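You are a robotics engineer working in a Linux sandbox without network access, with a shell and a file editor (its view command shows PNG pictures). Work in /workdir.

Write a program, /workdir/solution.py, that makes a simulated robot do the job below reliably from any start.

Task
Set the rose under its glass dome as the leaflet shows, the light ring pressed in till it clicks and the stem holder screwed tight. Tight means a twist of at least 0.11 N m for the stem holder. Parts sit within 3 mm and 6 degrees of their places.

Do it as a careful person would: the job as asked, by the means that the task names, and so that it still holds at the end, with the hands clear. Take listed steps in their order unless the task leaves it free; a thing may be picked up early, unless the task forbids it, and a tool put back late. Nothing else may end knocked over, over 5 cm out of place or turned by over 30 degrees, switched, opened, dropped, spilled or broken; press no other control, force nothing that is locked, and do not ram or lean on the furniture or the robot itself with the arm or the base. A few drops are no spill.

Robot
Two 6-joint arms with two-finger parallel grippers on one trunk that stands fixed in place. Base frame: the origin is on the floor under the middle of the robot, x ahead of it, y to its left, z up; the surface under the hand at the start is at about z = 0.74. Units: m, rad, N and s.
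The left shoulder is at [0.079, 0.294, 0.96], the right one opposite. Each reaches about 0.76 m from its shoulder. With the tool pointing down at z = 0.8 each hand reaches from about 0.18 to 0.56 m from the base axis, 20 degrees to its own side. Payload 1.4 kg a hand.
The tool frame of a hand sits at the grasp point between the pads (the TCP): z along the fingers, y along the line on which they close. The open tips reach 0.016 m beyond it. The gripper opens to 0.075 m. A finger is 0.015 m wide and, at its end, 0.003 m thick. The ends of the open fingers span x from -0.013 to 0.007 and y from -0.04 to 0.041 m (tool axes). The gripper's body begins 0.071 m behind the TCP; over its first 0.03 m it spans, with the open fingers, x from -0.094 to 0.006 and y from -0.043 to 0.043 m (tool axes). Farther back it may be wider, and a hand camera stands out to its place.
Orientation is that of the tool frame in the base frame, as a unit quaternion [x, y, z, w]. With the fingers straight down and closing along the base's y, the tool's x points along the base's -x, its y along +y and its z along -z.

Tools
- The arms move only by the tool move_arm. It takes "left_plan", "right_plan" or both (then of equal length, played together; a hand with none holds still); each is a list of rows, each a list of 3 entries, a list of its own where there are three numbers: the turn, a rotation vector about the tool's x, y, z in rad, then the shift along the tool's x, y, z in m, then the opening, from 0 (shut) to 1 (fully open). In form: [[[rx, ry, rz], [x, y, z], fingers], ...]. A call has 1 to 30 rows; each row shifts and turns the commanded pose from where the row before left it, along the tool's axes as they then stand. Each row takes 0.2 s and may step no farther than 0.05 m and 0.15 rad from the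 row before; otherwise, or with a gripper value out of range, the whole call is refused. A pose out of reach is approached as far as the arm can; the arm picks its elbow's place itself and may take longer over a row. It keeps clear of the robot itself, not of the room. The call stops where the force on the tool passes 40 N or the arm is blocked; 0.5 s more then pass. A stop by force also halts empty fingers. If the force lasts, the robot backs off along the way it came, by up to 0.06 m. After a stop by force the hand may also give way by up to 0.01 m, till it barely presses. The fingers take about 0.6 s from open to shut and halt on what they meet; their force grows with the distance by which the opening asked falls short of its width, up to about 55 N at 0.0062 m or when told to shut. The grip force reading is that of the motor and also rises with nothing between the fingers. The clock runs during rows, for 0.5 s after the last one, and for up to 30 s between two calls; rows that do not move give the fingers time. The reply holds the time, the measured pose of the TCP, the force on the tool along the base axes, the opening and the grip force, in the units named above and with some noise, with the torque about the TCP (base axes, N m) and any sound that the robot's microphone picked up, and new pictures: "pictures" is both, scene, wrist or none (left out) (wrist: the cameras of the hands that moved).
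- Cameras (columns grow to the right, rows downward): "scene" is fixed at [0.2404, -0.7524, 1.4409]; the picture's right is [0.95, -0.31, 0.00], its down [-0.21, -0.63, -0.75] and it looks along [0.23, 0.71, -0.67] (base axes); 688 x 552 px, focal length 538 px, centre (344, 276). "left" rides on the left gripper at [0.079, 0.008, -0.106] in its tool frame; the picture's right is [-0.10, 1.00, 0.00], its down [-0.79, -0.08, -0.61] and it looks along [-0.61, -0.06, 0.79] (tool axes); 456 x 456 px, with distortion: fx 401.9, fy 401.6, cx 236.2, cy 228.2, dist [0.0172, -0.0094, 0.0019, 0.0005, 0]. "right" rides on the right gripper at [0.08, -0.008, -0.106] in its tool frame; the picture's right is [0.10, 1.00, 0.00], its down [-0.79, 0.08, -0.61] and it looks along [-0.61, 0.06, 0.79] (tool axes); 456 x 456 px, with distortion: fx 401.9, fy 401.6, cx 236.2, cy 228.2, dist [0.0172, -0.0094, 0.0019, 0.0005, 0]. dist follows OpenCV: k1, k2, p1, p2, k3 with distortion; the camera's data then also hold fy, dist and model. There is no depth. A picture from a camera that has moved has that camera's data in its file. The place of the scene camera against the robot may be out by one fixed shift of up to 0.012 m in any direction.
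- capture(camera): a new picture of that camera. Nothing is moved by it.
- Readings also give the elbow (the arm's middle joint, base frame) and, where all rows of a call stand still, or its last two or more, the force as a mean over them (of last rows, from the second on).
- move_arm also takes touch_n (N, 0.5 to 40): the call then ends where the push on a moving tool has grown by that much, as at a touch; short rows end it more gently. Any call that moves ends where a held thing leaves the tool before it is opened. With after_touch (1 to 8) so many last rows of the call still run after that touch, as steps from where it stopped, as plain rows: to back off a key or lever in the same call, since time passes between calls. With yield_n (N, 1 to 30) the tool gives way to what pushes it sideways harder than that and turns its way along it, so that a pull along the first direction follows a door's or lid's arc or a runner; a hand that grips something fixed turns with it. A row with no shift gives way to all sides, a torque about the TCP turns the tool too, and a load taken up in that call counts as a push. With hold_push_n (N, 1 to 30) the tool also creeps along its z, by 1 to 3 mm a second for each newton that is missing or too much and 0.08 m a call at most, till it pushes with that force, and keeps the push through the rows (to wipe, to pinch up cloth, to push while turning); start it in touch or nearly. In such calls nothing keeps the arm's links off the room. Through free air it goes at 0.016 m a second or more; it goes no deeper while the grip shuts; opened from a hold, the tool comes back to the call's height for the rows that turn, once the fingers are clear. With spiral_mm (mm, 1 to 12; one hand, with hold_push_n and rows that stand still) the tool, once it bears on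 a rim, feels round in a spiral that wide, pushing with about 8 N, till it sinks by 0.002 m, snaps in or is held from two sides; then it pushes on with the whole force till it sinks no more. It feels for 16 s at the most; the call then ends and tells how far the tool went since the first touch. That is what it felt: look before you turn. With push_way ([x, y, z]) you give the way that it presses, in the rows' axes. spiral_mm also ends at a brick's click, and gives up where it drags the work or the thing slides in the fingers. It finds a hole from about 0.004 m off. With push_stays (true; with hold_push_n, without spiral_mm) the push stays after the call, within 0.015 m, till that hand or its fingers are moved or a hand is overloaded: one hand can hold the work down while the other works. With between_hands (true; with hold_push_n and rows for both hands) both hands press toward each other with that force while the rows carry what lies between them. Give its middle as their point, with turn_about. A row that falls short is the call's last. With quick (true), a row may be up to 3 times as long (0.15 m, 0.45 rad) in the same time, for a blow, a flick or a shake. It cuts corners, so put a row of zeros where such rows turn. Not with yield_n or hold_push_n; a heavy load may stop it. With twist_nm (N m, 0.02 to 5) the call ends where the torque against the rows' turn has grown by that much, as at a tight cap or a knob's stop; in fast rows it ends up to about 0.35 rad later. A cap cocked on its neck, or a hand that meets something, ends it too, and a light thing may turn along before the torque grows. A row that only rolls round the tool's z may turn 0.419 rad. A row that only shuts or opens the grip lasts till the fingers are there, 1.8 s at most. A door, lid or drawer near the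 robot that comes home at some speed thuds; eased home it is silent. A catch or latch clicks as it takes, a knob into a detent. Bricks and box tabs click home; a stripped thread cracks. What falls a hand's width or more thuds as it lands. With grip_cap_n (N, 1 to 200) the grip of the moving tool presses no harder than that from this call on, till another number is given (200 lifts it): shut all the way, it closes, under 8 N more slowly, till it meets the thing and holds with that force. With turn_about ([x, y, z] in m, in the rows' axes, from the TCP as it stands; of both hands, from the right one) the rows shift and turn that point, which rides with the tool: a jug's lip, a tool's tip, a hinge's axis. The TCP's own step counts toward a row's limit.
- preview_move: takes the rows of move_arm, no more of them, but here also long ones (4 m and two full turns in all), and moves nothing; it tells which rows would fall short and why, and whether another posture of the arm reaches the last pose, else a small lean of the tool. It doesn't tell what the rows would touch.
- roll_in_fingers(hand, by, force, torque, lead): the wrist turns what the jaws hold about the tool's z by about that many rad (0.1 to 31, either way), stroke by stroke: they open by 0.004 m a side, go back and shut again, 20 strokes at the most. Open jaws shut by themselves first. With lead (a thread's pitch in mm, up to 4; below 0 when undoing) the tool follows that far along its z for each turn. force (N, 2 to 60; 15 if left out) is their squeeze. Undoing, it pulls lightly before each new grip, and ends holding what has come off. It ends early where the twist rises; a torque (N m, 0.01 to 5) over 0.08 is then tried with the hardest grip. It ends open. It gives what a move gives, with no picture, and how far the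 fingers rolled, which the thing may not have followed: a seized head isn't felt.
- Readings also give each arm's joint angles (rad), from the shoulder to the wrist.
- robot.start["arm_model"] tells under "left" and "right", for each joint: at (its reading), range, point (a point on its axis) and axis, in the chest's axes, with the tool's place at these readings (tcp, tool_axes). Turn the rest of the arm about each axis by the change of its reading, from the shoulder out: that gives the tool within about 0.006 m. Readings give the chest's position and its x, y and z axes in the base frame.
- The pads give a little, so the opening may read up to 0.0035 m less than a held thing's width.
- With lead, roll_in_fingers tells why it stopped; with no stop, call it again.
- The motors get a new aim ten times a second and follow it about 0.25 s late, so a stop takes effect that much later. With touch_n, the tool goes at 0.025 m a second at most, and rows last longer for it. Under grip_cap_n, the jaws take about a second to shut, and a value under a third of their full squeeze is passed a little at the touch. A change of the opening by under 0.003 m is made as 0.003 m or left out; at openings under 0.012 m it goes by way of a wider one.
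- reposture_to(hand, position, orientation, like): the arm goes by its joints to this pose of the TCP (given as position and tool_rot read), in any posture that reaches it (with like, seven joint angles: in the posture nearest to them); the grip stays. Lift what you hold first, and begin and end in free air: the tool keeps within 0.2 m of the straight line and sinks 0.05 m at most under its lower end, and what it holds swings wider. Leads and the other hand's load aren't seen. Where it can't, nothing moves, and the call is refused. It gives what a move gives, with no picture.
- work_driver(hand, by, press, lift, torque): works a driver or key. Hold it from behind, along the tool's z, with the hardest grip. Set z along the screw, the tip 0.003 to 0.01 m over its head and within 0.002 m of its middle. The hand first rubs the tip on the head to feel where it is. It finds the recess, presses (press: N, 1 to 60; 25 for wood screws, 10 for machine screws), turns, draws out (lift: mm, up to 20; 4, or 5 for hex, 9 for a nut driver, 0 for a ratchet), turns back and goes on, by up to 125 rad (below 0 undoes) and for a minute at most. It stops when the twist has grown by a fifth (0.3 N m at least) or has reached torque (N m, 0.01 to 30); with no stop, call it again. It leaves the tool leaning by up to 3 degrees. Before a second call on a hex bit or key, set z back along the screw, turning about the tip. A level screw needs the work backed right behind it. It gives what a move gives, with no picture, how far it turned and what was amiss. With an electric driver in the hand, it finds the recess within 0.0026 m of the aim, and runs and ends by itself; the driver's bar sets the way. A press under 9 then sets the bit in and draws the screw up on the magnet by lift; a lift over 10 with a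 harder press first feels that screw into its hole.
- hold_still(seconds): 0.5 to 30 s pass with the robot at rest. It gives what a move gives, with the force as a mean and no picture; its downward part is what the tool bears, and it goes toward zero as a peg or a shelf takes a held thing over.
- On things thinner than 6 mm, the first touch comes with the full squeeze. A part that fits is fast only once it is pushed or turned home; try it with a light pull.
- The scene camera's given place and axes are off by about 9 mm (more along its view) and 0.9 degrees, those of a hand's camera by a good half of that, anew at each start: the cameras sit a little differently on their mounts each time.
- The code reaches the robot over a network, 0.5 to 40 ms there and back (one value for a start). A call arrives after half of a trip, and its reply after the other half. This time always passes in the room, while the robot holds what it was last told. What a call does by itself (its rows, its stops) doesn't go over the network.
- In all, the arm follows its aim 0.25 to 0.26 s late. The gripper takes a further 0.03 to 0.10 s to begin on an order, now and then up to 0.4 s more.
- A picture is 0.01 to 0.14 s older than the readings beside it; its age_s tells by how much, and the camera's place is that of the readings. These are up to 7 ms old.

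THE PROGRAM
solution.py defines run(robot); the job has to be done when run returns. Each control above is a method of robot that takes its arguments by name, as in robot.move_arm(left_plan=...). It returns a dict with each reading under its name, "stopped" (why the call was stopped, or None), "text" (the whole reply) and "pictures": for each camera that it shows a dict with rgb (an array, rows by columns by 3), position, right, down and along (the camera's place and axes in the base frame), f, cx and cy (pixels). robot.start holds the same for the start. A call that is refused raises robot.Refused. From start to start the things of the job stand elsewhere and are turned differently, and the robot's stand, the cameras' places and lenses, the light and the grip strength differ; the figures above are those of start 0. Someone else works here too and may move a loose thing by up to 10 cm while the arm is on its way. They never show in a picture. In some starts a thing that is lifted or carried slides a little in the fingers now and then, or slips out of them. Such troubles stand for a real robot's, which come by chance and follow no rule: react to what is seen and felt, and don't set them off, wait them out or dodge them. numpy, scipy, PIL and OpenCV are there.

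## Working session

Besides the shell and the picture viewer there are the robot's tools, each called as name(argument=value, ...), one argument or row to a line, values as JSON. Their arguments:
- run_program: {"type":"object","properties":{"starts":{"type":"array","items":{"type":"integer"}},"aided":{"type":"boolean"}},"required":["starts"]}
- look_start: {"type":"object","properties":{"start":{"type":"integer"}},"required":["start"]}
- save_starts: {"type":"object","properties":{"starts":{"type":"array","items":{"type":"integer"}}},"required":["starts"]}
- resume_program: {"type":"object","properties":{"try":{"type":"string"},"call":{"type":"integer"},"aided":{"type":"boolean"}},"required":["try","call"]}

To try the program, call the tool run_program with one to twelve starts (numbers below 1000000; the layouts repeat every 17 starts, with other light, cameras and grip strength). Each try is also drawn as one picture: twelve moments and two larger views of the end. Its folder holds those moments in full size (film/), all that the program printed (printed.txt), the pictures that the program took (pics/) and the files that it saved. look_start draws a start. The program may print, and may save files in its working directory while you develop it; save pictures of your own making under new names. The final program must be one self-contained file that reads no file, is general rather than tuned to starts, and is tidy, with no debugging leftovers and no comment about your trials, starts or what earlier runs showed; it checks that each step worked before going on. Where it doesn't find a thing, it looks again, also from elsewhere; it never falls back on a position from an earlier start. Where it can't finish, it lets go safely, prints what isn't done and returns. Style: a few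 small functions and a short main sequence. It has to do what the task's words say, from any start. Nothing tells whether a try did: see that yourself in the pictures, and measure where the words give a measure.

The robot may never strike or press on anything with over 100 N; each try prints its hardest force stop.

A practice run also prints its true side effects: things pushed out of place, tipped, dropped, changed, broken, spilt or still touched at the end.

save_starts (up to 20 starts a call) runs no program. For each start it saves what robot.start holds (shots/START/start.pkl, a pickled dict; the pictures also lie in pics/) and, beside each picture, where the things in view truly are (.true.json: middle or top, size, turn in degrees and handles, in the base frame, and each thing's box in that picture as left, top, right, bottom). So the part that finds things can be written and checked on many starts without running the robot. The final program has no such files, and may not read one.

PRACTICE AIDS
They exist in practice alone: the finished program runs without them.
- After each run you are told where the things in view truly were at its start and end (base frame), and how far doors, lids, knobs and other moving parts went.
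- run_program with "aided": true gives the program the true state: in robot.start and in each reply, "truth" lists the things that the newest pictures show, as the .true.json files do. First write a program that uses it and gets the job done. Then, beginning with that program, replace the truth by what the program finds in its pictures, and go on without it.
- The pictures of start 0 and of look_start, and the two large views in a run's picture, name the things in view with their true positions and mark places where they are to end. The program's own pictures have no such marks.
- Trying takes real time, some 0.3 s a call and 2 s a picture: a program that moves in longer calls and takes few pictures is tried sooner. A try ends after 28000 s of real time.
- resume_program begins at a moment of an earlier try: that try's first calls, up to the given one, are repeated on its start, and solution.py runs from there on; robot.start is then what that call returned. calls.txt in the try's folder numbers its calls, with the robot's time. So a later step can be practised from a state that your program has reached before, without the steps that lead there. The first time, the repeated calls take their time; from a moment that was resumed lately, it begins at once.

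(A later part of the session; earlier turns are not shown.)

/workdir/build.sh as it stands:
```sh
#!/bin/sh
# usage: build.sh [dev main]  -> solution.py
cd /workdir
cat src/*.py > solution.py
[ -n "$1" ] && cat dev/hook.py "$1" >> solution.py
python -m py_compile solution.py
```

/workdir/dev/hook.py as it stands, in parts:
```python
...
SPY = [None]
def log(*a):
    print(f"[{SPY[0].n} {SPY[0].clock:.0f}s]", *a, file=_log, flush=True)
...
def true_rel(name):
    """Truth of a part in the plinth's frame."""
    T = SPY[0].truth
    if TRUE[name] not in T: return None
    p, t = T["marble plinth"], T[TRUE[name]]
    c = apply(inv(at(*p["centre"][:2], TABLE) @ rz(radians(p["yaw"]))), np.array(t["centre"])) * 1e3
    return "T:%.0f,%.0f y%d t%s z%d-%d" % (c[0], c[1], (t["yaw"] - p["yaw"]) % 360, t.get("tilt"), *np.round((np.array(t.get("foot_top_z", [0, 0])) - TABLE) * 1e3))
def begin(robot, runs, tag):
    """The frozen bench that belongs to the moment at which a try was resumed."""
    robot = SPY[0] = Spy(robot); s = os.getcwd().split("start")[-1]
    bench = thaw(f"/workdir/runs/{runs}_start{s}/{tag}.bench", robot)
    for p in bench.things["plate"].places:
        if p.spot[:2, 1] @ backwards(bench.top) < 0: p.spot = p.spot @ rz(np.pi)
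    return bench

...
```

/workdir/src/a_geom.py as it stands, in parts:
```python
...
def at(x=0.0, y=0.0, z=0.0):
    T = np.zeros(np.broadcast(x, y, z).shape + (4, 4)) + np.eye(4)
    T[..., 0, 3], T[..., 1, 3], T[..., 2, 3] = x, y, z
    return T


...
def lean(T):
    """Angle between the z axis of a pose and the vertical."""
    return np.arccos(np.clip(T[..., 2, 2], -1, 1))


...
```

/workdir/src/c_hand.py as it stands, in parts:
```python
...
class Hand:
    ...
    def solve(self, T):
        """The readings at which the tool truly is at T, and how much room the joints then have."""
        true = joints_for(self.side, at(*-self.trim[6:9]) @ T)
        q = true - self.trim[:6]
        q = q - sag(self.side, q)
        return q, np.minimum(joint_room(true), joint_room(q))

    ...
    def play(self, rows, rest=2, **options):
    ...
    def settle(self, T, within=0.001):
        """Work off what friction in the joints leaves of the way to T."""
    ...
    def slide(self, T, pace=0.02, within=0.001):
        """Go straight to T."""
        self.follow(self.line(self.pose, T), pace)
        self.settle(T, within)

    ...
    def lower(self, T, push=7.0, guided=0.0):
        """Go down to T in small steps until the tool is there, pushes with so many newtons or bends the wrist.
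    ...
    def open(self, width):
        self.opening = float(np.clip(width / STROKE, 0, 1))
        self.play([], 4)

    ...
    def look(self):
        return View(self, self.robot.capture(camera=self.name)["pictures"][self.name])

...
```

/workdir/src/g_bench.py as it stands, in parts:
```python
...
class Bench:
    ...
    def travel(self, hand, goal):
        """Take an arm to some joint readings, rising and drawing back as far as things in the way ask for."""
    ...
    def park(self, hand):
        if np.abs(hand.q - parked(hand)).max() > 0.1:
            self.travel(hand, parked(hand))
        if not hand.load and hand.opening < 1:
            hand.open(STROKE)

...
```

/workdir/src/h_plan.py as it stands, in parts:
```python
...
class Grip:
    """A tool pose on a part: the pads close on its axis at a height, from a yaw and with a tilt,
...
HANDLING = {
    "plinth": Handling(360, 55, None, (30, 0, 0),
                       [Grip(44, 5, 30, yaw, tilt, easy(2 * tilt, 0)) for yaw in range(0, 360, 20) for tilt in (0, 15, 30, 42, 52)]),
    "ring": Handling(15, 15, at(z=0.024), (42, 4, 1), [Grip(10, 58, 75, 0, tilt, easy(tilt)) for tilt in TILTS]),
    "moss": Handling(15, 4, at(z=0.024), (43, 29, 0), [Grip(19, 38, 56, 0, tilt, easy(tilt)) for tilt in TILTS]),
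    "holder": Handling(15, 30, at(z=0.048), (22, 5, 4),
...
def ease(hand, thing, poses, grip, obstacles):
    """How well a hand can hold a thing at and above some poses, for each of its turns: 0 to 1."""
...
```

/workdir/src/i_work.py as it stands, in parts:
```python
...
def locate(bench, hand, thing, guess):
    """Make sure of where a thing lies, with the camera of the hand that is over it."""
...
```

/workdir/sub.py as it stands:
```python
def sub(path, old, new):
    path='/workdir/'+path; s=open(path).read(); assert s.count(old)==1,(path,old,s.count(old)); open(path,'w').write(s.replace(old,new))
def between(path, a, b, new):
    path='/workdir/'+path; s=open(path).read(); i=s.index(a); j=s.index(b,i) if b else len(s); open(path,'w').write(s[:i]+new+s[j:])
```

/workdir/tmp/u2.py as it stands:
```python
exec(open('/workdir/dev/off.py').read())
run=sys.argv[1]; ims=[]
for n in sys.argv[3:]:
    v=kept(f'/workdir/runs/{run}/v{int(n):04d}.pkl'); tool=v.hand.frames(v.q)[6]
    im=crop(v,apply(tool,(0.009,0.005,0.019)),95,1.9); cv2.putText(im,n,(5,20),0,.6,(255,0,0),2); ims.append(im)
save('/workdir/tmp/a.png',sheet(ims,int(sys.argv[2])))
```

```bash
cd /workdir && ./r 040_start1 0 9999 170
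```

```text
656  plan sprig left 28 43.0 0.39 -0.07 True
665  v665 l sprig: 3 -2.6 -1.7 -0.3 0.4 -1.5 n=147 s=0.74 w=0.99
675  grip sprig w 2.0 F 7.0 off 5.4 0 0.2 -0.1 1 -0.4
678  plan sprig left 28 43.0 0.39 -0.07 True
683  v683 l sprig in hand: 1.7 -0.5 0.3 -5.6 -2.3 3.1 n=93 s=0.56 w=0.93
685  TRIAL 0 43.0 0.002 T:00 y181 t2 z100-117
689  v689 l plinth: 0.7 -0.3 -2.8 -0.6 0.6 0 n=229 s=0.75 w=0.33
691  !! move_arm None {} right hand out of reach approached as far as the arm can: row 16 row 16: the arm would meet the other arm; short by 0.008 m and 0.052 rad
692  v692 r plinth: 1.6 0 -1.7 -0 -0.1 0.4 n=219 s=0.61 w=0.99
692  v689 l sprig part: 1.9 0.2 -0.7 -0.1 -0.3 0.4 n=128 s=0.61 w=0.92
692  v692 r sprig part: 1.9 0.2 -0.7 -0.1 -0.3 0.4 n=128 s=0.61 w=0.92
693  miss -1.2 -1.6 38.6 0.2 1.1 0.4 T:-1-3 y182 t2 z97-114 scale 0.8577675430080096 0.524390243902439 drawn 0.08 -1.18 -0.01
695  follow| self.playrow for q in path for row in self.rows_toq pace rest| ~~~~~~~~~^^^^^^^^^^^^^^^^^^^^^^^^^^^^^^^^^^^^^^^^^^^^^^^^^^^^^^^^^^^^| File "solution.py" line
```

```bash
cd /workdir && tail -2 runs/040_start1/log.txt | cut -c1-600; ./t 040_start1 660 700; tail -8 runs/040_start1/calls.txt; ls runs/040_start1/film
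```

```text
[695 1013s] !! move_arm stopped in row 1 (left hand): the held thing left the tool; the commanded pose is now the measured one {} []
[695 1013s] follow|    self.play([row for q in path for row in self.rows_to(q, pace)], rest)|    ~~~~~~~~~^^^^^^^^^^^^^^^^^^^^^^^^^^^^^^^^^^^^^^^^^^^^^^^^^^^^^^^^^^^^|  File "solution.py", line 488, in play|    raise Trouble(self.reply["stopped"] or f"out of the {self.name} arm's reach")|<run_path>.Trouble: stopped in row 1 (left hand): the held thing left the tool; the commanded pose is now the measured one|
668 3.0 -0.9 0.3 16. 0.3 0.2 0.4 -3.5 1. 0.1
669 3.0 -1. 0.1 13. 0.5 0.3 0.3 -2.9 1.7 1.2
670 3.0 -0.2 0.9 11.3 0.4 0.2 0.2 -1.3 -0.4 1.2
671 2.8 -0.4 -0. 7.9 0.4 0.2 0.2 -1.6 1.6 -0.3
672 2.0 1.1 0.2 5.5 0.3 0.1 0.3 -2.9 1.6 0.3
673 1.4 1.4 -0.1 5.1 0.3 0.2 0.2 1.2 -0.9 0.8
674 1.3 -1. 0.6 0.3 0.4 0.4 0.2 1.1 -0.5 0.3
686 1.0 0.2 -1.4 3.3 -0.2 -0.1 0. -1.3 2.4 -0.8
687 1.0 -1.2 1.1 0.5 0.4 0.2 0. 0.8 -1.3 0. 
688 1005.3 s move_arm
689 1005.4 s capture
690 1007.3 s move_arm
691 1011.0 s move_arm
692 1011.1 s capture
693 1011.3 s capture
694 1012.2 s move_arm
695 1013.3 s move_arm
00_951s.png
01_951s.png
02_951s.png
03_1002s.png
04_1002s.png
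05_1002s.png
06_1002s.png
07_1002s.png
08_1002s.png
09_1013s.png
10_1013s.png
11_1013s.png
```

```bash
cd /workdir; ./r 035_start1 748 9999 110 | grep -av " v[0-9]* \| line \|sweep" | head -60; for s in 0 2 3; do echo == $s; awk '/plan sprig/{p=1} /SAT sprig/{print; p=0} p' runs/029_start$s/log.txt | grep -a "grip\|down\|SAT\|AGAIN" | sed 's/[][]//g' | tr -s ' ' | cut -c1-100; done
```

```text
771  seen T:1-1 y178 t1 z82-97
797  ASIDE T:-164-141 y180 t0 z0-15
797  plan sprig right 3 25.0 0.39 -0.07 True
821  grip sprig w 17.2 F 7.2 off 3.7 0 -0.8 -0.4 0.4 -0.2
823  plan sprig right 3 25.0 0.39 -0.07 True
829  TRIAL P 25.0 0.0172
839  miss -1.4 -0 32.7 -0.1 -0.5 -0.5 T:1-0 y179 t0 z91-107
861  peck 0 0 w 17.2 rel 0.1 0.5 22.1 f -0.7 1.3 3.6
881  peck 0 0.5 w 17.2 rel 1.9 -0.3 21.2 f -0.1 0.3 4.5
904  peck 0 -0.5 w 17.2 rel -0.3 0.1 20.2 f -1.7 -0 6.1
933  peck 1 0 w 17.2 rel 2 0 18.8 f 0 1.3 4.3
971  peck -1 0 w 17.2 rel -0.5 0.1 19.3 f -2.3 -0.3 4.7
989  peck 0 1 w 17.2 rel 0.7 1.9 19.1 f -2.6 0.8 7.9
1007  peck 0 -1 w 17.2 rel 1.4 -1.1 19.3 f -2.4 0.1 7.8
1045  peck 0 0 w 17.2 rel -1.4 -0.7 18.4 f -3.5 1.1 6.5
1049  seen T:1-1 y170 t3 z90-108
1075  ASIDE T:-164-139 y176 t0 z0-15
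1075  plan sprig right 3 25.0 0.39 -0.07 True
1093  grip sprig w 17.2 F 7.5 off 2.3 -0 -0.9 0.3 0.1 -0.1
1095  plan sprig right 3 25.0 0.39 -0.07 True
1101  TRIAL S 25.0 0.0172
1110  miss 0.5 -0.6 34.7 0.1 0.2 0.1 T:-31 y179 t1 z93-109
1127  touch w 20.3 rel 1 -0.1 15.9 f 1.5 -0.3 1.3
1128  seen T:-2-1 y174 t18 z66-104
1131  seat w 20.7 rel 1 0.2 13.9 f -1.5 -0.8 7.6
1136  RESULT T:1-1 y176 t0 z59-74
1136  plan sprig right 66 15.0 0.39 -0.07 True
1161  grip sprig w 20.3 F 12.4 off -0.3 0 -1.3 0.2 0.1 -0.2
1162  plan sprig right 66 15.0 0.39 -0.07 True
1181  plan sprig right 66 15.0 0.39 -0.07 True
1203  grip sprig w 16.4 F 8.8 off -0.5 0 -1.6 0.2 -0 -0.3
1205  plan sprig right 66 15.0 0.39 -0.07 True
1212  TRIAL P 15.0 0.0164
1220  miss -0.1 -1.8 34.2 0.2 -0.9 0 T:0-2 y179 t1 z93-109
1233  peck 0 0 w 16.4 rel -0.6 -0.5 22.8 f 0.6 0 7.1
1254  peck 0 0.5 w 16.4 rel 0.2 0.5 21.8 f -1.6 -0 6.5
1273  peck 0 -0.5 w 16.4 rel -0.5 -0.8 22.1 f 0.1 -1 6.8
1309  peck 1 0 w 16.4 rel 1 0.3 21.4 f 1.2 0.5 8
1330  peck -1 0 w 20.3 rel -0.6 -0.1 16.9 f 0.1 -0.9 0.5
1331  seen T:1-1 y178 t0 z76-92
1341  seat w 20.3 rel 0.3 -0 0.2 f -0.1 -0.1 2.1
1346  RESULT T:00 y177 t0 z59-74
1346  plan sprig right 66 15.0 0.39 -0.07 True
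1368  grip sprig w 20.3 F 11.9 off -0.1 0 -0.8 0.3 0.1 0.1
1369  plan sprig right 66 15.0 0.39 -0.07 True
1388  plan sprig right 66 15.0 0.39 -0.07 True
1407  grip sprig w 16.8 F 7.7 off 0.8 0 -0.5 0.4 0.3 -0.1
1408  plan sprig right 66 15.0 0.39 -0.07 True
1414  TRIAL S 15.0 0.0168
1426  miss -1.1 0.2 35.3 0.2 0.2 -0 T:00 y179 t1 z94-110
1437  touch w 16.8 rel -0.3 0.5 21.5 f -1.6 -0.8 5.8
1481  seen T:1-1 y176 t1 z77-94
1494  seat w 20.3 rel 0.8 2.8 -0.2 f -1.1 -0.8 1.1
1499  RESULT T:-0-1 y176 t0 z59-74
1499  plan sprig right 66 15.0 0.39 -0.07 True
1520  grip sprig w 20.3 F 12.5 off -0.1 -0 -1.1 0.3 0.2 -0
1522  plan sprig right 66 15.0 0.39 -0.07 True
1545  plan sprig right 66 15.0 0.39 -0.07 True
1564  grip sprig w 16.8 F 6.8 off 0.1 0 -0.4 0.2 -0.1 -0.3
1566  plan sprig right 66 15.0 0.39 -0.07 True
== 0
661 916s grip sprig w 17.9 F 5.0 off -0.8 -0. 0.1 -0.1 0.6 -0. 
714 981s grip sprig w 17.0 F 7.1 off 0.2 -0. -0.2 0.4 -0.4 -0.2
744 1012s down 0.0 0.0 0.6 0.1 21.7 0.1 -0.6 0.5 0.3 -0.8 5.4
758 1023s down 0.0015 0.0 -1.3 -1.9 22.1 -0.3 -0. 0. 1.8 -1.3 6.8
776 1037s down -0.0008 0.0013 1.8 -0.9 21.7 -0.2 -0.2 -0.1 2.3 -0.4 5.9
793 1050s down -0.0008 -0.0013 -1. 0.7 20.9 -0.5 -0.1 -0.4 1.9 -1.6 7.4
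810 1063s down 0.0009 0.0016 0.9 -1.5 20.9 0.1 -0. 0.3 -1. -0.3 7.4
827 1076s down -0.0018 0.0 2.3 1.2 21.3 -0.2 0.1 -0.1 1.3 -1.4 7.9
843 1088s down 0.0009 -0.0016 -1.3 -0.5 21.2 -0.2 0.2 -0.2 0. 0.1 4.2
847 1091s AGAIN the sprig did not go in
875 1123s down 0.0 0.0 0.2 -0.2 22.3 0.1 -0.8 0.3 -0.1 -0.7 8.3
891 1135s down 0.0015 0.0 -2. -1.7 22.7 -0.3 -0.1 0. 0.3 -1. 5.9
907 1147s down -0.0008 0.0013 1.5 -0.1 23.1 -0.5 -0.2 -0. 0.7 0.1 8.6
921 1158s down -0.0008 -0.0013 0.1 0.8 22.9 -0.5 -0.4 -0.2 0.3 0.1 5.5
938 1171s down 0.0009 0.0016 1.3 -2. 22.7 0.2 -0.1 0.3 1.7 -1.8 8.4
954 1183s down -0.0018 0.0 1. 1.4 22. -0.3 0.1 -0.3 1.5 -1.8 9.4
970 1195s down 0.0009 -0.0016 -1. 0.4 22.6 -0.1 -0.3 -0.3 0.2 -1. 5.1
973 1198s AGAIN the sprig did not go in
1023 1253s grip sprig w 17.3 F 7.8 off 1. 0. -0.7 0.3 -0.6 -0. 
1049 1281s down 0.0 0.0 0.7 -0.1 21.2 -0.1 0.5 -0.1 0.4 0.2 5.8
1064 1293s down 0.0015 0.0 0.3 1.4 20.9 -0.3 0.6 0. -1.1 0.5 5.5
1080 1305s down -0.0008 0.0013 -0.9 -0.2 20.2 -0.3 0.6 -0.1 -3. 1.1 6.1
1098 1319s down -0.0008 -0.0013 2. -1. 20.4 0.2 -0.2 -0.4 -1.1 0.9 5.2
1115 1332s down 0.0009 0.0016 -0.5 1.4 20.4 -0.2 0.4 -0. 0.1 -0.3 5.4
1134 1346s down -0.0018 0.0 -0.6 -1.1 19.8 0.3 -0.2 -0.2 -1.8 1.4 5.9
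1150 1358s down 0.0009 -0.0016 2.2 0.7 20.2 0.3 -0.3 -0.4 -0.6 0.5 3.7
1153 1361s AGAIN the sprig did not go in
1183 1396s down 0.0 0.0 0.5 -0.2 22. -0.2 0.5 -0.2 -0.4 1.1 6.5
1201 1409s down 0.0015 0.0 1.5 2. 21.2 -0.3 0.6 -0.1 -0.6 0.4 6.9
1220 1424s down -0.0008 0.0013 -1.1 0.3 20.6 0.1 0. -0.1 -2.4 1.5 8.1
1238 1437s down -0.0008 -0.0013 1.6 -0.7 20.1 0.2 -0.1 -0.4 -0.8 0.4 4.6
1255 1450s down 0.0009 0.0016 -0.2 2.6 21.2 -0.1 0.4 0. -0.4 -0.6 6.1
1276 1466s down -0.0018 0.0 1.6 -0.4 19.5 0.2 -0.4 -0.3 -1.8 -0.3 9.8
1302 1485s down 0.0009 -0.0016 0.8 -0. 6.5 -0.3 0.4 -0.1 -1.6 0.8 11.3
1309 1492s SAT sprig 1.4 -0.4 -0.6 0.1 -0. 9.6 False T:-0,0 y10 t0 z59-74
1337 1527s grip sprig w 20.6 F 6.5 off 0.3 -0. -0.1 -0.3 -0.2 0. 
1382 1568s down 0.0 0.0 1.9 0.2 -0.4 -0.5 -0.2 0.2 0.4 -1.2 0.6
1389 1577s SAT sprig 0.4 0.4 -0.2 -0. 0. -0.9 True T:-0,0 y0 t0 z59-74
== 2
681 898s grip sprig w 16.7 F 8.4 off 1.3 -0. -1.1 -0. -0.1 -0.3
716 937s down 0.0 0.0 -0. -1.2 16.2 0. 0.3 0.2 -3.9 -0.8 14.7
744 958s down 0.0015 0.0 2. 1.1 -0.4 -0.1 -0. -0.1 -1.2 -0.1 0.8
749 963s SAT sprig 1.4 0.2 -1. 0. 0. 0.5 True T:0,0 y181 t0 z59-74
== 3
664 912s grip sprig w 17.5 F 5.2 off -1. -0. -0.4 -0.1 0.2 -0.5
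690 941s down 0.0 0.0 -0.2 -0.1 21.9 0.1 0.2 0.4 -0.5 -1.1 5.5
705 952s down 0.0015 0.0 -2.1 0.2 19.6 -0.2 0.2 -0.4 -1.1 0.1 5.7
721 964s down -0.0008 0.0013 0.3 -0.8 20.1 -0.3 0.1 -0.5 0.1 0.1 4.9
745 982s down -0.0008 -0.0013 -2.5 1.6 9.3 -0.4 0.9 -0.6 -2.6 1.7 20.6
761 994s down 0.0009 0.0016 -1.1 -1.9 20.1 -0.2 -0.1 0.1 -0.6 0.9 5. 
777 1006s down -0.0018 0.0 2.2 0.1 20.5 -0.3 -0.1 -0.6 -0.2 0.9 9.5
795 1020s down 0.0009 -0.0016 -1.9 1.6 19.7 -0.1 0.1 -0.5 -0.9 0.5 5.9
797 1021s AGAIN the sprig did not go in
812 1046s AGAIN the sprig is not where it should be
857 1096s grip sprig w 17.3 F 6.9 off 0.8 0. -1.1 0.3 0.1 -0.5
890 1130s down 0.0 0.0 -0.2 0.2 20.6 -0.2 0.1 0.4 -0.5 -0.7 6.4
906 1142s down 0.0015 0.0 -2.4 -0.7 20.2 -0.6 0. -0.1 -0.4 0.8 6.7
923 1154s down -0.0008 0.0013 0.8 -1.2 20.3 -0.4 0.1 -0.5 0.4 0.8 7.1
941 1168s down -0.0008 -0.0013 -0.4 1.6 19.7 -0.4 0.2 -0.7 -2. 0.2 6.6
961 1183s down 0.0009 0.0016 -1.5 -1.6 19.8 -0.2 0.3 0.1 -0.5 -0.1 6.6
980 1197s down -0.0018 0.0 2.1 -0.5 20. -0.4 0.1 -0.7 0.5 0.8 6.4
1001 1212s down 0.0009 -0.0016 -0.5 2.2 19.1 -0.2 0.2 -0.5 -0.5 0.6 6.9
1004 1215s AGAIN the sprig did not go in
1036 1252s down 0.0 0.0 -0.6 -0.3 21.1 0.1 0.1 0. -0.9 0.6 7.3
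1052 1264s down 0.0015 0.0 -2.7 1.1 20.9 0. 0.1 -0.3 0.8 0.1 5.5
1069 1276s down -0.0008 0.0013 0.6 -1. 20.6 -0.1 -0. -0.5 -1.5 2.4 9.8
1086 1289s down -0.0008 -0.0013 0.1 1.3 20.5 0.1 0.1 -0.9 0.1 -1. 9.4
1118 1313s down 0.0009 0.0016 -1.1 -1.4 -0.3 -0. -0.5 0.8 -0.4 -0.1 -0.3
1124 1319s SAT sprig 0.2 0.1 -0.4 0. -0. 179.3 True T:0,0 y180 t0 z59-74
```

```bash
cd /workdir && cat > dev/exp15.py <<'E'


def run(robot):
    bench = begin(robot, "029", "holder"); part = bench.things["sprig"]; handling = HANDLING["sprig"]
    source = part.pose
    for label, cap, grips in [("notch", 4, [Grip(7, 58, 75, 90, tilt) for tilt in (0, 15, 25)]),
                              ("notch", 8, [Grip(7, 58, 75, 90, tilt) for tilt in (0, 15, 25)]),
                              ("edges", 4, [Grip(7, 40, 60, 0, tilt, offset=(a, 0)) for tilt in (0, 15, 25, 35) for a in (-22, 22)])]:
        try:
            obstacles = bench.obstacles(part)
            marks = [(ease(h, part, source, g, obstacles), h, g) for h in bench.hands for g in grips]
            m, hand, grip = max(marks, key=lambda x: x[0].max())
            source = source @ handling.turns[m.argmax()]
            log(label, hand.name, m.max(), np.degrees(np.pi - lean(grip.pose)))
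            bench.park(hand.other); hand.open(grip.opening)
            hover = at(z=0.035) @ source @ grip.pose
            bench.travel(hand, hand.solve(hover)[0])
            hand.settle(at(z=0.035) @ source @ grip.pose, 0.002)
            source = locate(bench, hand, part, source)
            hand.slide(at(z=0.02) @ source @ grip.pose)
            hand.lower(source @ grip.pose)
            hand.look(); n0 = SPY[0].n
            hand.opening = 0; hand.play([], 14, grip_cap_n=cap)
            w0 = hand.width
            hand.look(); n1 = SPY[0].n
            hand.slide(at(z=0.025) @ hand.pose, within=0.003); hand.look(); n2 = SPY[0].n
            hand.play([], 20); hand.look()
            log("TRIAL", cap, n0, n1, n2, SPY[0].n, "w %.1f %.1f" % (w0 * 1e3, hand.width * 1e3), hand.reply[hand.name + "_gripper_force"], true_rel("sprig"))
            hand.lower(source @ grip.pose); hand.open(grip.opening)
            hand.slide(at(z=0.035) @ source @ grip.pose, within=0.003)
        except Exception: log(traceback.format_exc()[-300:].replace("\n", "|")); break
E
./build.sh dev/exp15.py
```

```text
(no output)
```

resume_program(
  try="029_start1",
  call=656,
  aided=true,
)

```text
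start 1: the program ran to its end; ended at 983 s after 32 calls; force stops 0; side effects: dome leaves is still touched; picture: runs/041_start1/film.png
truly, at the start (base frame, m): marble plinth middle [0.369, -0.117, 0.767], turned 165.0 degrees; moss cushion middle [0.549, -0.124, 0.752], turned -170.0 degrees; leaf sprig middle [0.574, -0.048, 0.747], turned -25.0 degrees; rose head middle [0.622, -0.276, 0.761], turned 80.0 degrees; glass dome middle [0.509, -0.284, 0.822], turned -85.0 degrees; name plate middle [0.514, -0.418, 0.765], turned -91.0 degrees; light ring middle [0.351, 0.072, 0.746], turned 137.0 degrees; stem holder middle [0.447, 0.038, 0.751], turned -113.0 degrees; rose block middle [0.4, -0.245, 0.755], turned -90.0 degrees; plate block middle [0.514, -0.418, 0.75], turned -91.0 degrees; onion head middle [0.505, -0.55, 0.77], turned -90.0 degrees; copper boiler middle [0.39, -0.595, 0.786], turned -90.0 degrees
truly, at the end (base frame, m): marble plinth middle [0.395, -0.068, 0.767], turned -121.0 degrees; moss cushion middle [0.395, -0.068, 0.776], turned -153.0 degrees; leaf sprig middle [0.573, -0.044, 0.749], turned -20.0 degrees; rose head middle [0.622, -0.276, 0.761], turned 80.0 degrees; glass dome middle [0.509, -0.284, 0.822], turned -85.0 degrees; name plate middle [0.514, -0.418, 0.765], turned -91.0 degrees; light ring middle [0.395, -0.068, 0.771], turned 120.0 degrees; stem holder middle [0.395, -0.068, 0.805], turned -25.0 degrees; rose block middle [0.4, -0.245, 0.755], turned -90.0 degrees; leaflet middle [0.814, -0.212, 0.873], turned -92.0 degrees; ribbon reel middle [0.88, 0.105, 0.754], turned -90.0 degrees; plate block middle [0.514, -0.418, 0.75], turned -91.0 degrees
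```

```bash
cd /workdir && ./r 041_start1 0 9999 300
```

```text
656  notch right 0.16783983874912214 24.999999999999996
662  v662 r sprig: 3.4 -2.1 1.1 0.1 -0 -1.7 n=213 s=0.87 w=1.00
688  ~~~~~~~~~^^^^^^^^^^^^^^^^^^^^^^^^| File "solution.py" line 488 in play| raise Troubleself.reply"stopped" or f"out of the {self.name} arms reach"|<run_path>.Trouble: stopped in row 3 right hand: the held thing left the tool
```

```bash
cd /workdir && ./t 041_start1 660 700; tail -5 runs/041_start1/calls.txt; ls runs/041_start1/v*; python tmp/u2.py 041_start1 3 662 687
```

```text
673 3.0 0.6 -0.2 19.6 -0. 0. 0. -1.8 -0.4 -0.7
674 3.0 -1.9 -0.4 12.7 -0.3 0.4 0.1 1.9 0.8 0.5
675 3.0 -2.1 -0.8 10. -0.2 0.4 0.1 -0.6 -1.1 0.1
676 2.5 1.9 0.4 10.3 0.1 -0.2 -0. -2.9 -1.8 1. 
677 2.6 -0.1 -0. 7.1 -0. 0. 0. 0.8 0.5 0.5
678 1.8 0.8 -0. 5.9 0.1 -0.1 -0.1 -0.4 -0.3 0.3
679 1.5 -0.2 0.3 4.2 -0. 0. 0. 0.1 -0.3 0.3
680 1.1 -0.2 -0.3 3.3 -0. 0. 0. 0.6 0.8 1.5
681 1.0 0. 0.3 1.7 -0. 0. 0. -5.5 -2.1 1.5
682 1.0 0. 0.3 1.6 -0. 0. 0. -4.4 -1.8 3.2
683 1.0 -0.1 0.3 1.4 -0.1 0.2 0. -4.2 -1.8 3.3
684 1.0 -0.2 0.3 1.3 -0.1 0.2 0. -2.9 -1.8 5. 
685 1.0 -0.7 0.4 1. 0.4 0.3 0.1 -2.2 -0.7 7.9
686 1.0 -0.7 0.3 0.8 0.3 0.3 0.1 -3.6 -1.6 7.5
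684 978.5 s move_arm
685 979.4 s move_arm
686 980.1 s move_arm
687 980.2 s capture
688 983.4 s move_arm
runs/041_start1/v0662.pkl
runs/041_start1/v0687.pkl
```

```bash
cd /workdir && python - <<'E'
from sub import *
sub('dev/exp15.py',"            hand.opening = 0; hand.play([], 14, grip_cap_n=cap)\n","""            hand.opening = 0
            for k in range(5):
                with suppress(Trouble): hand.play([], 3, grip_cap_n=cap)
                log("w", hand.width, hand.reply[hand.name + "_gripper_force"]); hand.look()
""")
sub('dev/exp15.py',"            hand.lower(source @ grip.pose)\n            hand.look(); n0","            hand.lower(at(z=0.0015) @ source @ grip.pose, 3)\n            hand.look(); n0")
E
./build.sh dev/exp15.py
```

```text
(no output)
```

resume_program(
  try="029_start1",
  call=656,
  aided=true,
)

```text
start 1: the program ran to its end; ended at 1008 s after 59 calls; force stops 1, the hardest at 40 N; side effects: none; picture: runs/042_start1/film.png
truly, at the start (base frame, m): marble plinth middle [0.369, -0.117, 0.767], turned 165.0 degrees; moss cushion middle [0.549, -0.124, 0.752], turned -170.0 degrees; leaf sprig middle [0.574, -0.048, 0.747], turned -25.0 degrees; rose head middle [0.622, -0.276, 0.761], turned 80.0 degrees; glass dome middle [0.509, -0.284, 0.822], turned -85.0 degrees; name plate middle [0.514, -0.418, 0.765], turned -91.0 degrees; light ring middle [0.351, 0.072, 0.746], turned 137.0 degrees; stem holder middle [0.447, 0.038, 0.751], turned -113.0 degrees; rose block middle [0.4, -0.245, 0.755], turned -90.0 degrees; plate block middle [0.514, -0.418, 0.75], turned -91.0 degrees; onion head middle [0.505, -0.55, 0.77], turned -90.0 degrees; copper boiler middle [0.39, -0.595, 0.786], turned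 -90.0 degrees
truly, at the end (base frame, m): marble plinth middle [0.395, -0.068, 0.767], turned -121.0 degrees; moss cushion middle [0.395, -0.068, 0.776], turned -153.0 degrees; leaf sprig middle [0.567, -0.043, 0.747], turned -14.0 degrees; rose head middle [0.622, -0.276, 0.761], turned 80.0 degrees; glass dome middle [0.509, -0.284, 0.822], turned -85.0 degrees; name plate middle [0.514, -0.418, 0.765], turned -91.0 degrees; light ring middle [0.395, -0.068, 0.771], turned 120.0 degrees; stem holder middle [0.395, -0.068, 0.805], turned -25.0 degrees; rose block middle [0.4, -0.245, 0.755], turned -90.0 degrees; leaflet middle [0.814, -0.212, 0.873], turned -92.0 degrees; ribbon reel middle [0.88, 0.105, 0.754], turned -90.0 degrees; plate block middle [0.514, -0.418, 0.75], turned -91.0 degrees
```

```bash
cd /workdir && ./r 042_start1 0 9999 200; ls runs/042_start1/v* | sed 's/.*v0//; s/.pkl//' | tr '\n' ' '
```

```text
656  notch right 0.16783983874912214 24.999999999999996
662  v662 r sprig: 3.3 -1.9 1.2 0.1 0 -1.6 n=216 s=0.88 w=1.00
676  w 0.048 0.0
678  w 0.03 0.2
680  w 0.0175 5.3
682  w 0.0175 5.3
684  w 0.0175 5.0
694  TRIAL 4 675 686 692 694 w 17.5 18.3 3.2 T:-110146 y104 t0 z23-39
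712  notch right 0.0996232453632542 24.999999999999996
715  v715 r sprig: -8.6 6.7 0.4 -0 -0 11.2 n=212 s=0.88 w=1.00
715  ^^^^^^^^^^^^^^^^^^^^^^^^^| File "solution.py" line 515 in slide| self.followself.lineself.pose T pace| ~~~~~~~~~^^^^^^^^^^^^^^| File "solution.py" line 500 in line| raise Troublef"out of the {sel
662 675 677 679 681 683 685 686 692 694 715 
```

```bash
cd /workdir && sed -i 's/,95,1.9)/,int(__import__("os").environ.get("H",95)),180\/int(__import__("os").environ.get("H",95)))/; s/(0.009,0.005,0.019)/(0.005,0,0.012)/' tmp/u2.py && H=150 python tmp/u2.py 042_start1 4 675 677 679 681 685 686 692 715; ./t 042_start1 660 720 | tail -22; grep -a '!!' runs/042_start1/log.txt | cut -c1-200
```

```text
669 3.0 0.6 -0.3 9.4 0.4 -0.2 -0.1 -2.1 -1.1 -0.2
670 2.3 -0.3 0.1 6.1 0.3 -0.1 -0.1 1. 0.3 -0.3
671 1.5 0.2 -0. 6. 0.3 -0.2 -0.1 -0.8 -1. 0.9
672 1.5 2.4 0.5 3.3 0.5 -0.4 -0.2 -2.7 -1.6 0.4
673 0.3 0.9 -0. 1.3 0.3 -0.2 -0.3 3.6 0.9 2.9
674 1.0 0.2 0.9 0.9 0.4 -0.4 -0.1 3.1 0.5 4.3
695 3.0 1.6 0.7 26.7 0.9 -0.9 -0.6 3.3 1.9 -1.2
696 3.0 1.8 0.4 25. 1. -1.1 -0.6 4.3 2.2 -0.9
697 3.0 1.8 -0. 21.2 0.9 -1.1 -0.7 3.3 1.9 0.1
698 3.0 -0.9 0.2 17. 0.9 -0.9 -0.6 3.7 0.7 -1.6
699 3.0 1.6 1.1 18.1 1.1 -1.4 -0.6 -0.3 0. 0.1
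700 3.0 -0.1 0.4 13.7 1. -1.1 -0.6 1.6 0.9 0.2
701 3.0 -0.9 0.1 10.6 1. -1.1 -0.6 2.1 0.7 -0.6
702 2.6 0.9 0.1 11.5 1.1 -1.4 -0.6 -3.8 -2.5 1. 
703 2.9 1.1 0.4 10.2 1.1 -1.5 -0.7 -0.7 1. -0.2
704 2.6 -0.1 0.5 6.5 1.1 -1.5 -0.7 1.1 1.1 0.8
705 1.6 0.1 0. 5. 1.1 -1.5 -0.7 0.3 -0.2 3.2
706 1.3 0.1 0.2 4.6 1.1 -1.5 -0.7 -2. -1.7 2.9
707 1.2 0.2 0.3 4.2 1.1 -1.5 -0.6 -3.3 -0.8 2.6
708 1.1 0.7 0. 3.2 1.3 -1.7 -0.6 -0.4 0.1 5.1
709 1.0 0.6 0. 3.1 1.3 -1.8 -0.7 0.1 0.9 8.1
710 1.0 0.7 0. 3.1 1.4 -1.9 -0.7 1.2 -0.8 7.4
[676 973s] !! move_arm stopped in row 1 (right hand): the force on the tool passed its limit at 40 N (the readings are from after the stop); the commanded pose is now the measured one {} []
```

View /workdir/tmp/a.png

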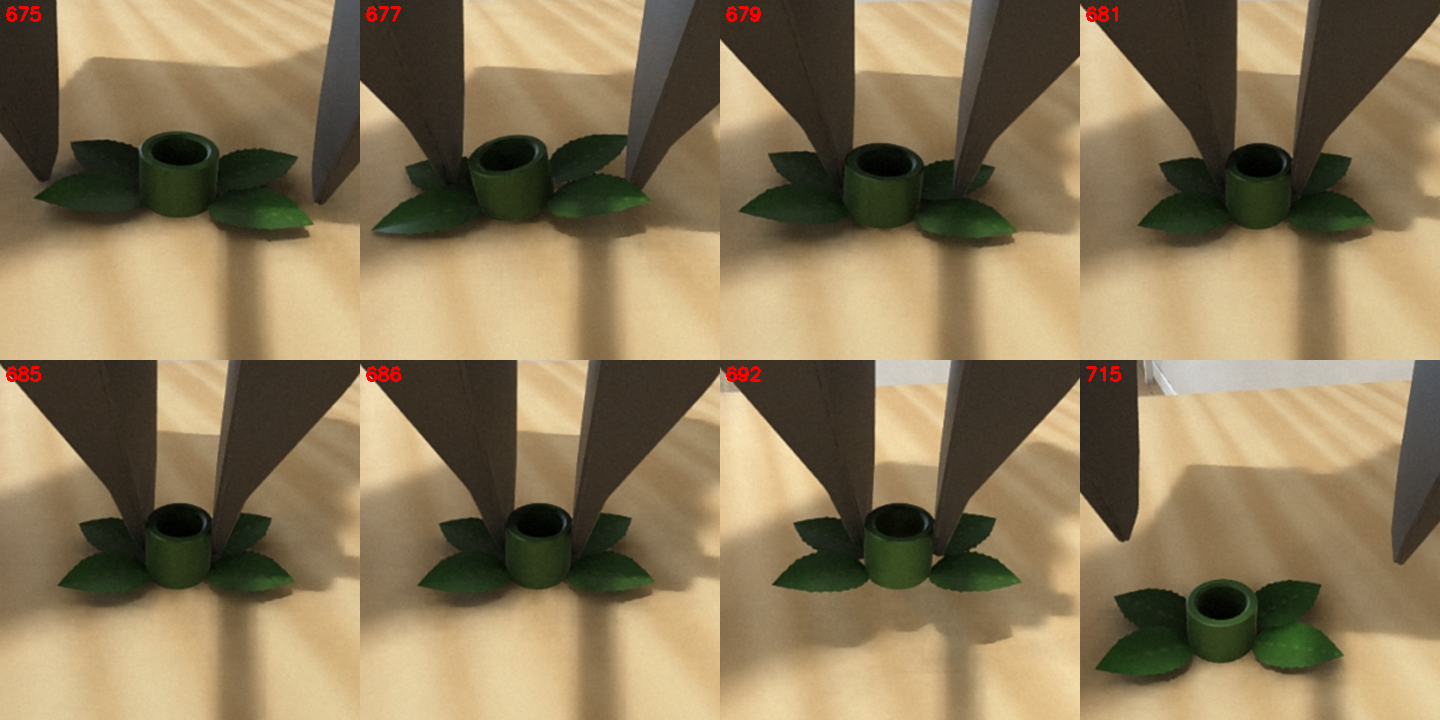

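```bash
cd /workdir; grep -a -A3 "grip sprig\|left the tool" runs/026_start0/log.txt runs/026_start1/log.txt | cut -c1-150 | head -14; grep -n "def shut" -A8 runs/026_start1/solution.py; cat > dev/exp15.py <<'E'


def run(robot):
    bench = begin(robot, "029", "holder"); part = bench.things["sprig"]; handling = HANDLING["sprig"]
    source = part.pose; obstacles = bench.obstacles(part)
    marks = [(ease(h, part, source, g, obstacles), h, g) for h in bench.hands for g in [Grip(13, 20.5, 36, yaw, tilt) for yaw in range(0, 180, 20) for tilt in (15, 25, 35)]]
    m, hand, grip = max(marks, key=lambda x: x[0].max())
    source = source @ handling.turns[m.argmax()]
    bench.park(hand.other); hand.open(grip.opening)
    bench.travel(hand, hand.solve(at(z=0.035) @ source @ grip.pose)[0])
    def wait(n, tag, **k):
        out = []
        for _ in range(n):
            try: hand.play([], 1, **k); flag = ""
            except Trouble: flag = "!"
            out.append("%.1f/%.1f%s" % (hand.width * 1e3, hand.reply[hand.name + "_gripper_force"], flag))
        log(tag, *out)
    for label, cap, w in [("back", 4, 20.0), ("back", 4, 19.0), ("direct", 200, 19.5), ("direct", 3, 19.0), ("direct", 3, 18.3), ("near", 3, 0), ("near", 2, 0)]:
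        try:
            hand.settle(at(z=0.035) @ source @ grip.pose, 0.002)
            source = locate(bench, hand, part, source)
            hand.slide(at(z=0.02) @ source @ grip.pose)
            hand.lower(source @ grip.pose)
            log("TRIAL", label, cap, w)
            if label == "back": hand.opening = 0; wait(4, "shut", grip_cap_n=cap)
            if label == "near": hand.open(0.0225)
            hand.opening = w / 75; wait(8, "set", grip_cap_n=cap)
            hand.look()
            with suppress(Trouble): hand.slide(at(z=0.008) @ hand.pose, within=0.003)
            hand.look(); log("lifted", true_rel("sprig")); wait(8, "hold"); hand.look(); log("later", true_rel("sprig"))
            with suppress(Trouble): hand.lower(source @ grip.pose)
            hand.open(grip.opening)
            hand.slide(at(z=0.035) @ source @ grip.pose, within=0.003)
        except Exception: log(traceback.format_exc()[-300:].replace("\n", "|")); break
E
./build.sh dev/exp15.py
```

```text
runs/026_start0/log.txt:[164 306s] !! move_arm stopped in row 4 (left hand): the held thing left the tool; the commanded pose is now the measured one 
runs/026_start0/log.txt:[164 306s] AGAIN stopped in row 4 (left hand): the held thing left the tool; the commanded pose is now the measured one
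runs/026_start0/log.txt-[172 324s] plan ring left 2 15.0 [0.5  0.18] True
runs/026_start0/log.txt-[179 341s]   v179 l ring: [-3.5 -0.2  1.4 -0.4 -0.1 -2.6] n=173 s=0.88 w=0.99
runs/026_start0/log.txt-[194 355s]   grip ring w 57.3 F 11.7 off [ 1.4  0.  -1.7  0.   0.1 -0. ]
runs/026_start0/log.txt:[195 357s] !! move_arm stopped in row 5 (left hand): the held thing left the tool; the commanded pose is now the measured one 
runs/026_start0/log.txt:[195 357s] AGAIN stopped in row 5 (left hand): the held thing left the tool; the commanded pose is now the measured one
runs/026_start0/log.txt-[203 376s] plan ring left 2 15.0 [0.5  0.18] True
runs/026_start0/log.txt-[212 394s]   v212 l ring: [-2.5 -0.4  1.3 -0.4 -0.2 -2.4] n=175 s=0.89 w=0.99
runs/026_start0/log.txt-[225 408s]   grip ring w 57.2 F 14.1 off [ 0.4  0.  -0.6  0.1  0.  -0.2]
--
runs/026_start0/log.txt:[404 614s] !! move_arm stopped in row 14 (right hand): the held thing left the tool; the commanded pose is now the measured on
runs/026_start0/log.txt:[404 614s] AGAIN stopped in row 14 (right hand): the held thing left the tool; the commanded pose is now the measured one
runs/026_start0/log.txt-[410 626s] plan holder left 12 105.0 [ 0.33 -0.06] False
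549:    def shut(self, force, width=0.0):
550-        self.opening = width / STROKE
551-        self.play([], 8, grip_cap_n=force)
552-
553-    def look(self):
554-        return View(self, self.robot.capture(camera=self.name)["pictures"][self.name])
555-
556-    def look_from(self, q):
557-        self.follow([q])
```

resume_program(
  try="029_start1",
  call=656,
  aided=true,
)

```text
start 1: the program ran to its end; ended at 1260 s after 376 calls; force stops 0; side effects: none; picture: runs/043_start1/film.png
truly, at the start (base frame, m): marble plinth middle [0.369, -0.117, 0.767], turned 165.0 degrees; moss cushion middle [0.549, -0.124, 0.752], turned -170.0 degrees; leaf sprig middle [0.574, -0.048, 0.747], turned -25.0 degrees; rose head middle [0.622, -0.276, 0.761], turned 80.0 degrees; glass dome middle [0.509, -0.284, 0.822], turned -85.0 degrees; name plate middle [0.514, -0.418, 0.765], turned -91.0 degrees; light ring middle [0.351, 0.072, 0.746], turned 137.0 degrees; stem holder middle [0.447, 0.038, 0.751], turned -113.0 degrees; rose block middle [0.4, -0.245, 0.755], turned -90.0 degrees; plate block middle [0.514, -0.418, 0.75], turned -91.0 degrees; onion head middle [0.505, -0.55, 0.77], turned -90.0 degrees; copper boiler middle [0.39, -0.595, 0.786], turned -90.0 degrees
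truly, at the end (base frame, m): marble plinth middle [0.395, -0.068, 0.767], turned -121.0 degrees; leaf sprig middle [0.565, -0.048, 0.747], turned -45.0 degrees; rose head middle [0.622, -0.276, 0.761], turned 80.0 degrees; glass dome middle [0.509, -0.284, 0.822], turned -85.0 degrees; name plate middle [0.514, -0.418, 0.765], turned -91.0 degrees; rose block middle [0.4, -0.245, 0.755], turned -90.0 degrees; leaflet middle [0.814, -0.212, 0.873], turned -92.0 degrees; ribbon reel middle [0.88, 0.105, 0.754], turned -90.0 degrees; copper boiler middle [0.39, -0.595, 0.786], turned -90.0 degrees; plate block middle [0.514, -0.418, 0.75], turned -91.0 degrees; onion head middle [0.505, -0.55, 0.77], turned -90.0 degrees
```

```bash
cd /workdir && ./r 043_start1 0 9999 200 | grep -av " v[0-9]* "
```

```text
687  TRIAL back 4 20.0
691  shut 17.9/2.8 17.2/5.8 17.2/6.4 17.2/6.0
699  set 20.3/0.2 20.3/0.6 20.3/0.2 20.3/0.4 20.3/0.7 20.3/0.7 20.3/0.9 20.3/1.2
704  lifted T:-109142 y94 t0 z5-21
712  hold 20.3/0.9 20.3/1.2 20.3/0.9 20.3/1.1 20.3/0.6 20.3/0.7 20.3/1.1 20.3/0.4
713  later T:-109142 y94 t0 z6-22
754  TRIAL back 4 19.0
758  shut 17.2/15.6 17.2/4.9 17.2/5.2 17.2/5.8
766  set 19.1/9.7 17.9/3.3 17.9/3.8 17.9/3.7 17.9/3.7 17.9/3.9 17.9/3.4 17.9/3.8
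770  lifted T:-109146 y90 t0 z5-21
778  hold 17.9/2.7 17.9/3.6 17.9/3.2 17.9/3.4 17.9/3.5 17.9/3.1 17.9/3.2 17.9/3.6
779  later T:-109146 y90 t0 z6-21
810  TRIAL direct 200 19.5
818  set 19.1/1.4! 19.1/1.5 19.1/2.1 19.1/2.0 19.1/1.9 19.1/2.1 19.1/1.6 19.1/1.2
822  lifted T:-107142 y89 t0 z5-20
830  hold 19.1/1.8 19.1/1.9 19.1/1.5 19.1/1.9 19.1/1.8 19.1/2.1 19.1/2.1 19.1/1.6
831  later T:-108143 y89 t0 z6-22
863  TRIAL direct 3 19.0
871  set 19.1/2.7! 19.1/2.1! 18.7/1.7 18.7/2.1 18.7/1.7 18.7/1.7 18.7/1.6 18.7/2.0
875  lifted T:-107146 y85 t0 z6-21
883  hold 18.7/2.0 18.7/1.7 18.7/2.1 18.7/2.2 18.7/1.5 18.7/1.9 18.7/1.8 18.7/2.1
884  later T:-107146 y85 t0 z7-22
910  TRIAL direct 3 18.3
918  set 18.7/4.0 18.3/2.9! 18.3/3.3 18.3/2.8 18.3/2.2 18.3/2.7 18.3/2.5 18.3/2.7
922  lifted T:-107143 y80 t0 z7-22
930  hold 18.3/2.6 18.3/2.6 18.3/2.6 18.3/2.6 18.3/2.5 18.3/2.7 18.3/2.8 18.3/2.4
931  later T:-106144 y80 t0 z8-24
964  TRIAL near 3 0
973  set 19.1/18.6 16.8/6.8 16.8/7.5 16.8/7.5 16.8/6.8 16.8/7.1 16.8/6.7 16.8/6.6
976  lifted T:-106144 y77 t1 z10-26
984  hold 16.8/7.0 16.8/7.9 16.8/7.3 16.8/6.9 16.8/7.7 16.8/7.1 16.8/7.1 16.8/7.2
985  later T:-107145 y77 t1 z11-27
1002  TRIAL near 2 0
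1011  set 19.1/2.2 19.1/1.6 19.1/2.0 19.1/2.2 19.1/1.4 19.1/1.5 19.1/2.8 19.1/2.2
1015  lifted T:-105136 y76 t0 z7-23
1023  hold 19.1/2.1 19.1/1.9 19.1/1.8 19.1/1.7 19.1/1.6 19.1/1.8 19.1/2.1 19.1/2.3
1024  later T:-105136 y76 t0 z8-24
```

```bash
cd /workdir; grep -n '"sprig": Handling' -A3 runs/029_start1/solution.py; grep -n "^STEEPEST" runs/029_start1/solution.py; grep -a "sprig in hand\|sprig part" runs/029_start[0-3]/log.txt | sed 's/[][]//g' | tr -s ' ' | cut -c17-120 | head -24; awk '/plan plate/{p=1} p' runs/029_start0/log.txt | sed 's/[][]//g' | tr -s ' ' | cut -c1-130 | head -40
```

```text
1130:    "sprig": Handling(180, 9, at(z=0.059), (38, 24, 0),
1131-                      [Grip(13, 21, 42, yaw, tilt, easy(tilt) * (1 if min(yaw, 180 - yaw) < 25 else 0.5))
1132-                       for yaw in range(0, 180, 20) for tilt in TILTS]),
1133-    "rose": Handling(15, 4, at(z=0.060), (38, 20, 0),
1140:STEEPEST = {"holder": 0.1, "sprig": 0.75}  # the most that a grip may be tilted to seat these parts
log.txt:668 930s v668 l sprig in hand: 1.2 -1.4 0.8 -0. 0. 2.9 n=50 s=0.31 w=0.84
log.txt:719 990s v719 l sprig in hand: -0.5 0.4 -1.1 0. -0. -2.7 n=128 s=0.73 w=0.68
log.txt:727 1000s v725 l sprig part: -0.1 1.3 2.4 0. 0. 0.6 n=145 s=0.59 w=0.71
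log.txt:727 1000s v727 r sprig part: -0.1 1.3 2.4 0. 0. 0.6 n=145 s=0.59 w=0.71
log.txt:854 1103s v854 l sprig in hand: 0.2 -1.3 0.4 0. -0. -1.7 n=117 s=0.71 w=0.64
log.txt:861 1112s v859 l sprig part: 0.1 0.4 1. 0. 0. -0.3 n=141 s=0.62 w=0.67
log.txt:861 1112s v861 r sprig part: 0.1 0.4 1. 0. 0. -0.3 n=141 s=0.62 w=0.67
log.txt:981 1213s v981 l sprig in hand: 1.4 -2.1 -6.7 0. 0. -0.2 n=149 s=0.91 w=0.65
log.txt:1028 1261s v1028 l sprig in hand: 0.4 -1.3 -0.4 0. 0. -0.3 n=132 s=0.86 w=0.67
log.txt:1034 1270s v1032 l sprig part: -1. 1.9 2.4 0. 0. 0.1 n=158 s=0.71 w=0.71
log.txt:1034 1270s v1034 r sprig part: -1. 1.9 2.4 0. 0. 0.1 n=158 s=0.71 w=0.71
log.txt:1160 1373s v1160 l sprig in hand: 1.4 -2.7 -1.1 -0. 0. 5.2 n=123 s=0.81 w=0.66
log.txt:1168 1384s v1165 l sprig part: -0.6 2.6 2.8 0. 0. 0.2 n=149 s=0.65 w=0.69
log.txt:1168 1384s v1168 r sprig part: -0.6 2.6 2.8 0. 0. 0.2 n=149 s=0.65 w=0.69
log.txt:1309 1492s v1307 l sprig part: 0.4 -1.5 -0.6 0. 0. 9.6 n=213 s=0.64 w=0.98
log.txt:1309 1492s v1309 r sprig part: 0.4 -1.5 -0.6 0. 0. 9.6 n=213 s=0.64 w=0.98
log.txt:1344 1535s v1344 l sprig in hand: 1.5 -2.2 -1.7 -0. 0. 1.5 n=136 s=0.83 w=0.69
log.txt:1352 1546s v1349 l sprig part: -1.8 2.7 3.6 0. 0. 0.7 n=154 s=0.63 w=0.73
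log.txt:1352 1546s v1352 r sprig part: -1.8 2.7 3.6 0. 0. 0.7 n=154 s=0.63 w=0.73
log.txt:1389 1577s v1386 l sprig part: 0.5 -0.1 -0.2 0. 0. -0.9 n=205 s=0.61 w=0.99
log.txt:1389 1577s v1389 r sprig part: 0.5 -0.1 -0.2 0. 0. -0.9 n=205 s=0.61 w=0.99
log.txt:684 989s v684 r sprig in hand: 0.4 1.7 3.7 -0. -0. 1.7 n=91 s=0.79 w=0.69
log.txt:691 998s v689 r sprig part: -1.3 -2.2 1. -0. -0. -0.5 n=122 s=0.63 w=0.73
log.txt:691 998s v691 l sprig part: -1.3 -2.2 1. -0. -0. -0.5 n=122 s=0.63 w=0.73
1635 1930s plan plate right 1 54.0 0.39 0.11 True
1645 1952s v1645 r plate: -1.9 -0.1 -1.9 0.2 0.1 0.2 n=211 s=0.86 w=0.73
1658 1965s grip plate w 39.2 F 14.1 off 1.5 -0. 0.2 -0.1 -0.1 -0.2
1659 1966s plan plate right 1 54.0 0.39 0.11 True
1663 1976s v1663 r plate in hand: -1.1 -0.8 1.1 -2.5 -1.2 0.1 n=21 s=0.21 w=0.77
1673 1984s v1673 r plinth: -0.1 -0.3 0.3 0.7 0.6 0.1 n=216 s=0.46 w=0.70
1676 1992s v1676 l plinth: -0.1 0.2 -1.6 -0.2 -0.1 -0.4 n=177 s=0.51 w=0.80
1676 1992s v1673 r plate part: -0.1 -0. 1.5 0.1 -0.3 -1.2 n=51 s=0.51 w=0.61
1676 1992s v1676 l plate part: -0.1 -0. 1.5 0.1 -0.3 -1.2 n=51 s=0.51 w=0.61
1676 1992s miss -1. -1.1 25.5 0.2 -1.3 -1.3 T:-3,-57 y0 t1 z55-83
1695 2006s down 0.0 0.0 0.2 1.5 3.9 0.6 0.4 -0.5 -3.5 -4.1 6.2
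1708 2016s down 0.0015 0.0 0.9 1.1 5.3 -0.5 -0.1 0.1 -5. -3.7 4.9
1723 2027s down -0.0008 0.0013 0.1 1.3 5.6 -0.3 -0.2 -0.1 -4.1 -4. 4.8
1741 2041s down -0.0008 -0.0013 -0.4 1.2 4.8 0.4 -0.1 -0.3 -3.9 -4.2 6.5
1755 2052s down 0.0009 0.0016 0.8 1.3 4.9 -0.2 -0.2 -0.3 -4.5 -4. 6. 
1774 2066s down -0.0018 0.0 -1.2 0.7 5. 0.3 -0.1 -0.1 -2.7 -2.4 5.4
1791 2079s down 0.0009 -0.0016 1.6 1.5 0.5 0. 0. -0.4 -0.9 -1.8 2.1
1794 2082s v1794 r plinth: 2.4 -2. 1.3 -0. 0.1 -0.4 n=180 s=0.47 w=0.57
1798 2089s v1798 l plinth: 1.2 0.5 -2.7 0.1 -0.1 0.7 n=98 s=0.31 w=0.71
1798 2089s v1794 r plate part: -0.2 -0.7 -1. -0. -0. -1. n=74 s=0.46 w=0.99
1798 2089s v1798 l plate part: -0.2 -0.7 -1. -0. -0. -1. n=74 s=0.46 w=0.99
1798 2089s SAT plate 0.5 -0.5 -1. 0. 0. -1. True T:0,-56 y0 t0 z29-56
1798 2089s frozen plate
1804 2109s END ring=T:-0,0 y229 t0 z24-37 moss=T:-0,0 y314 t0 z24-48 holder=T:-0,0 y74 t0 z48-82 sprig=T:-0,0 y0 t0 z59-74 rose=T:
```

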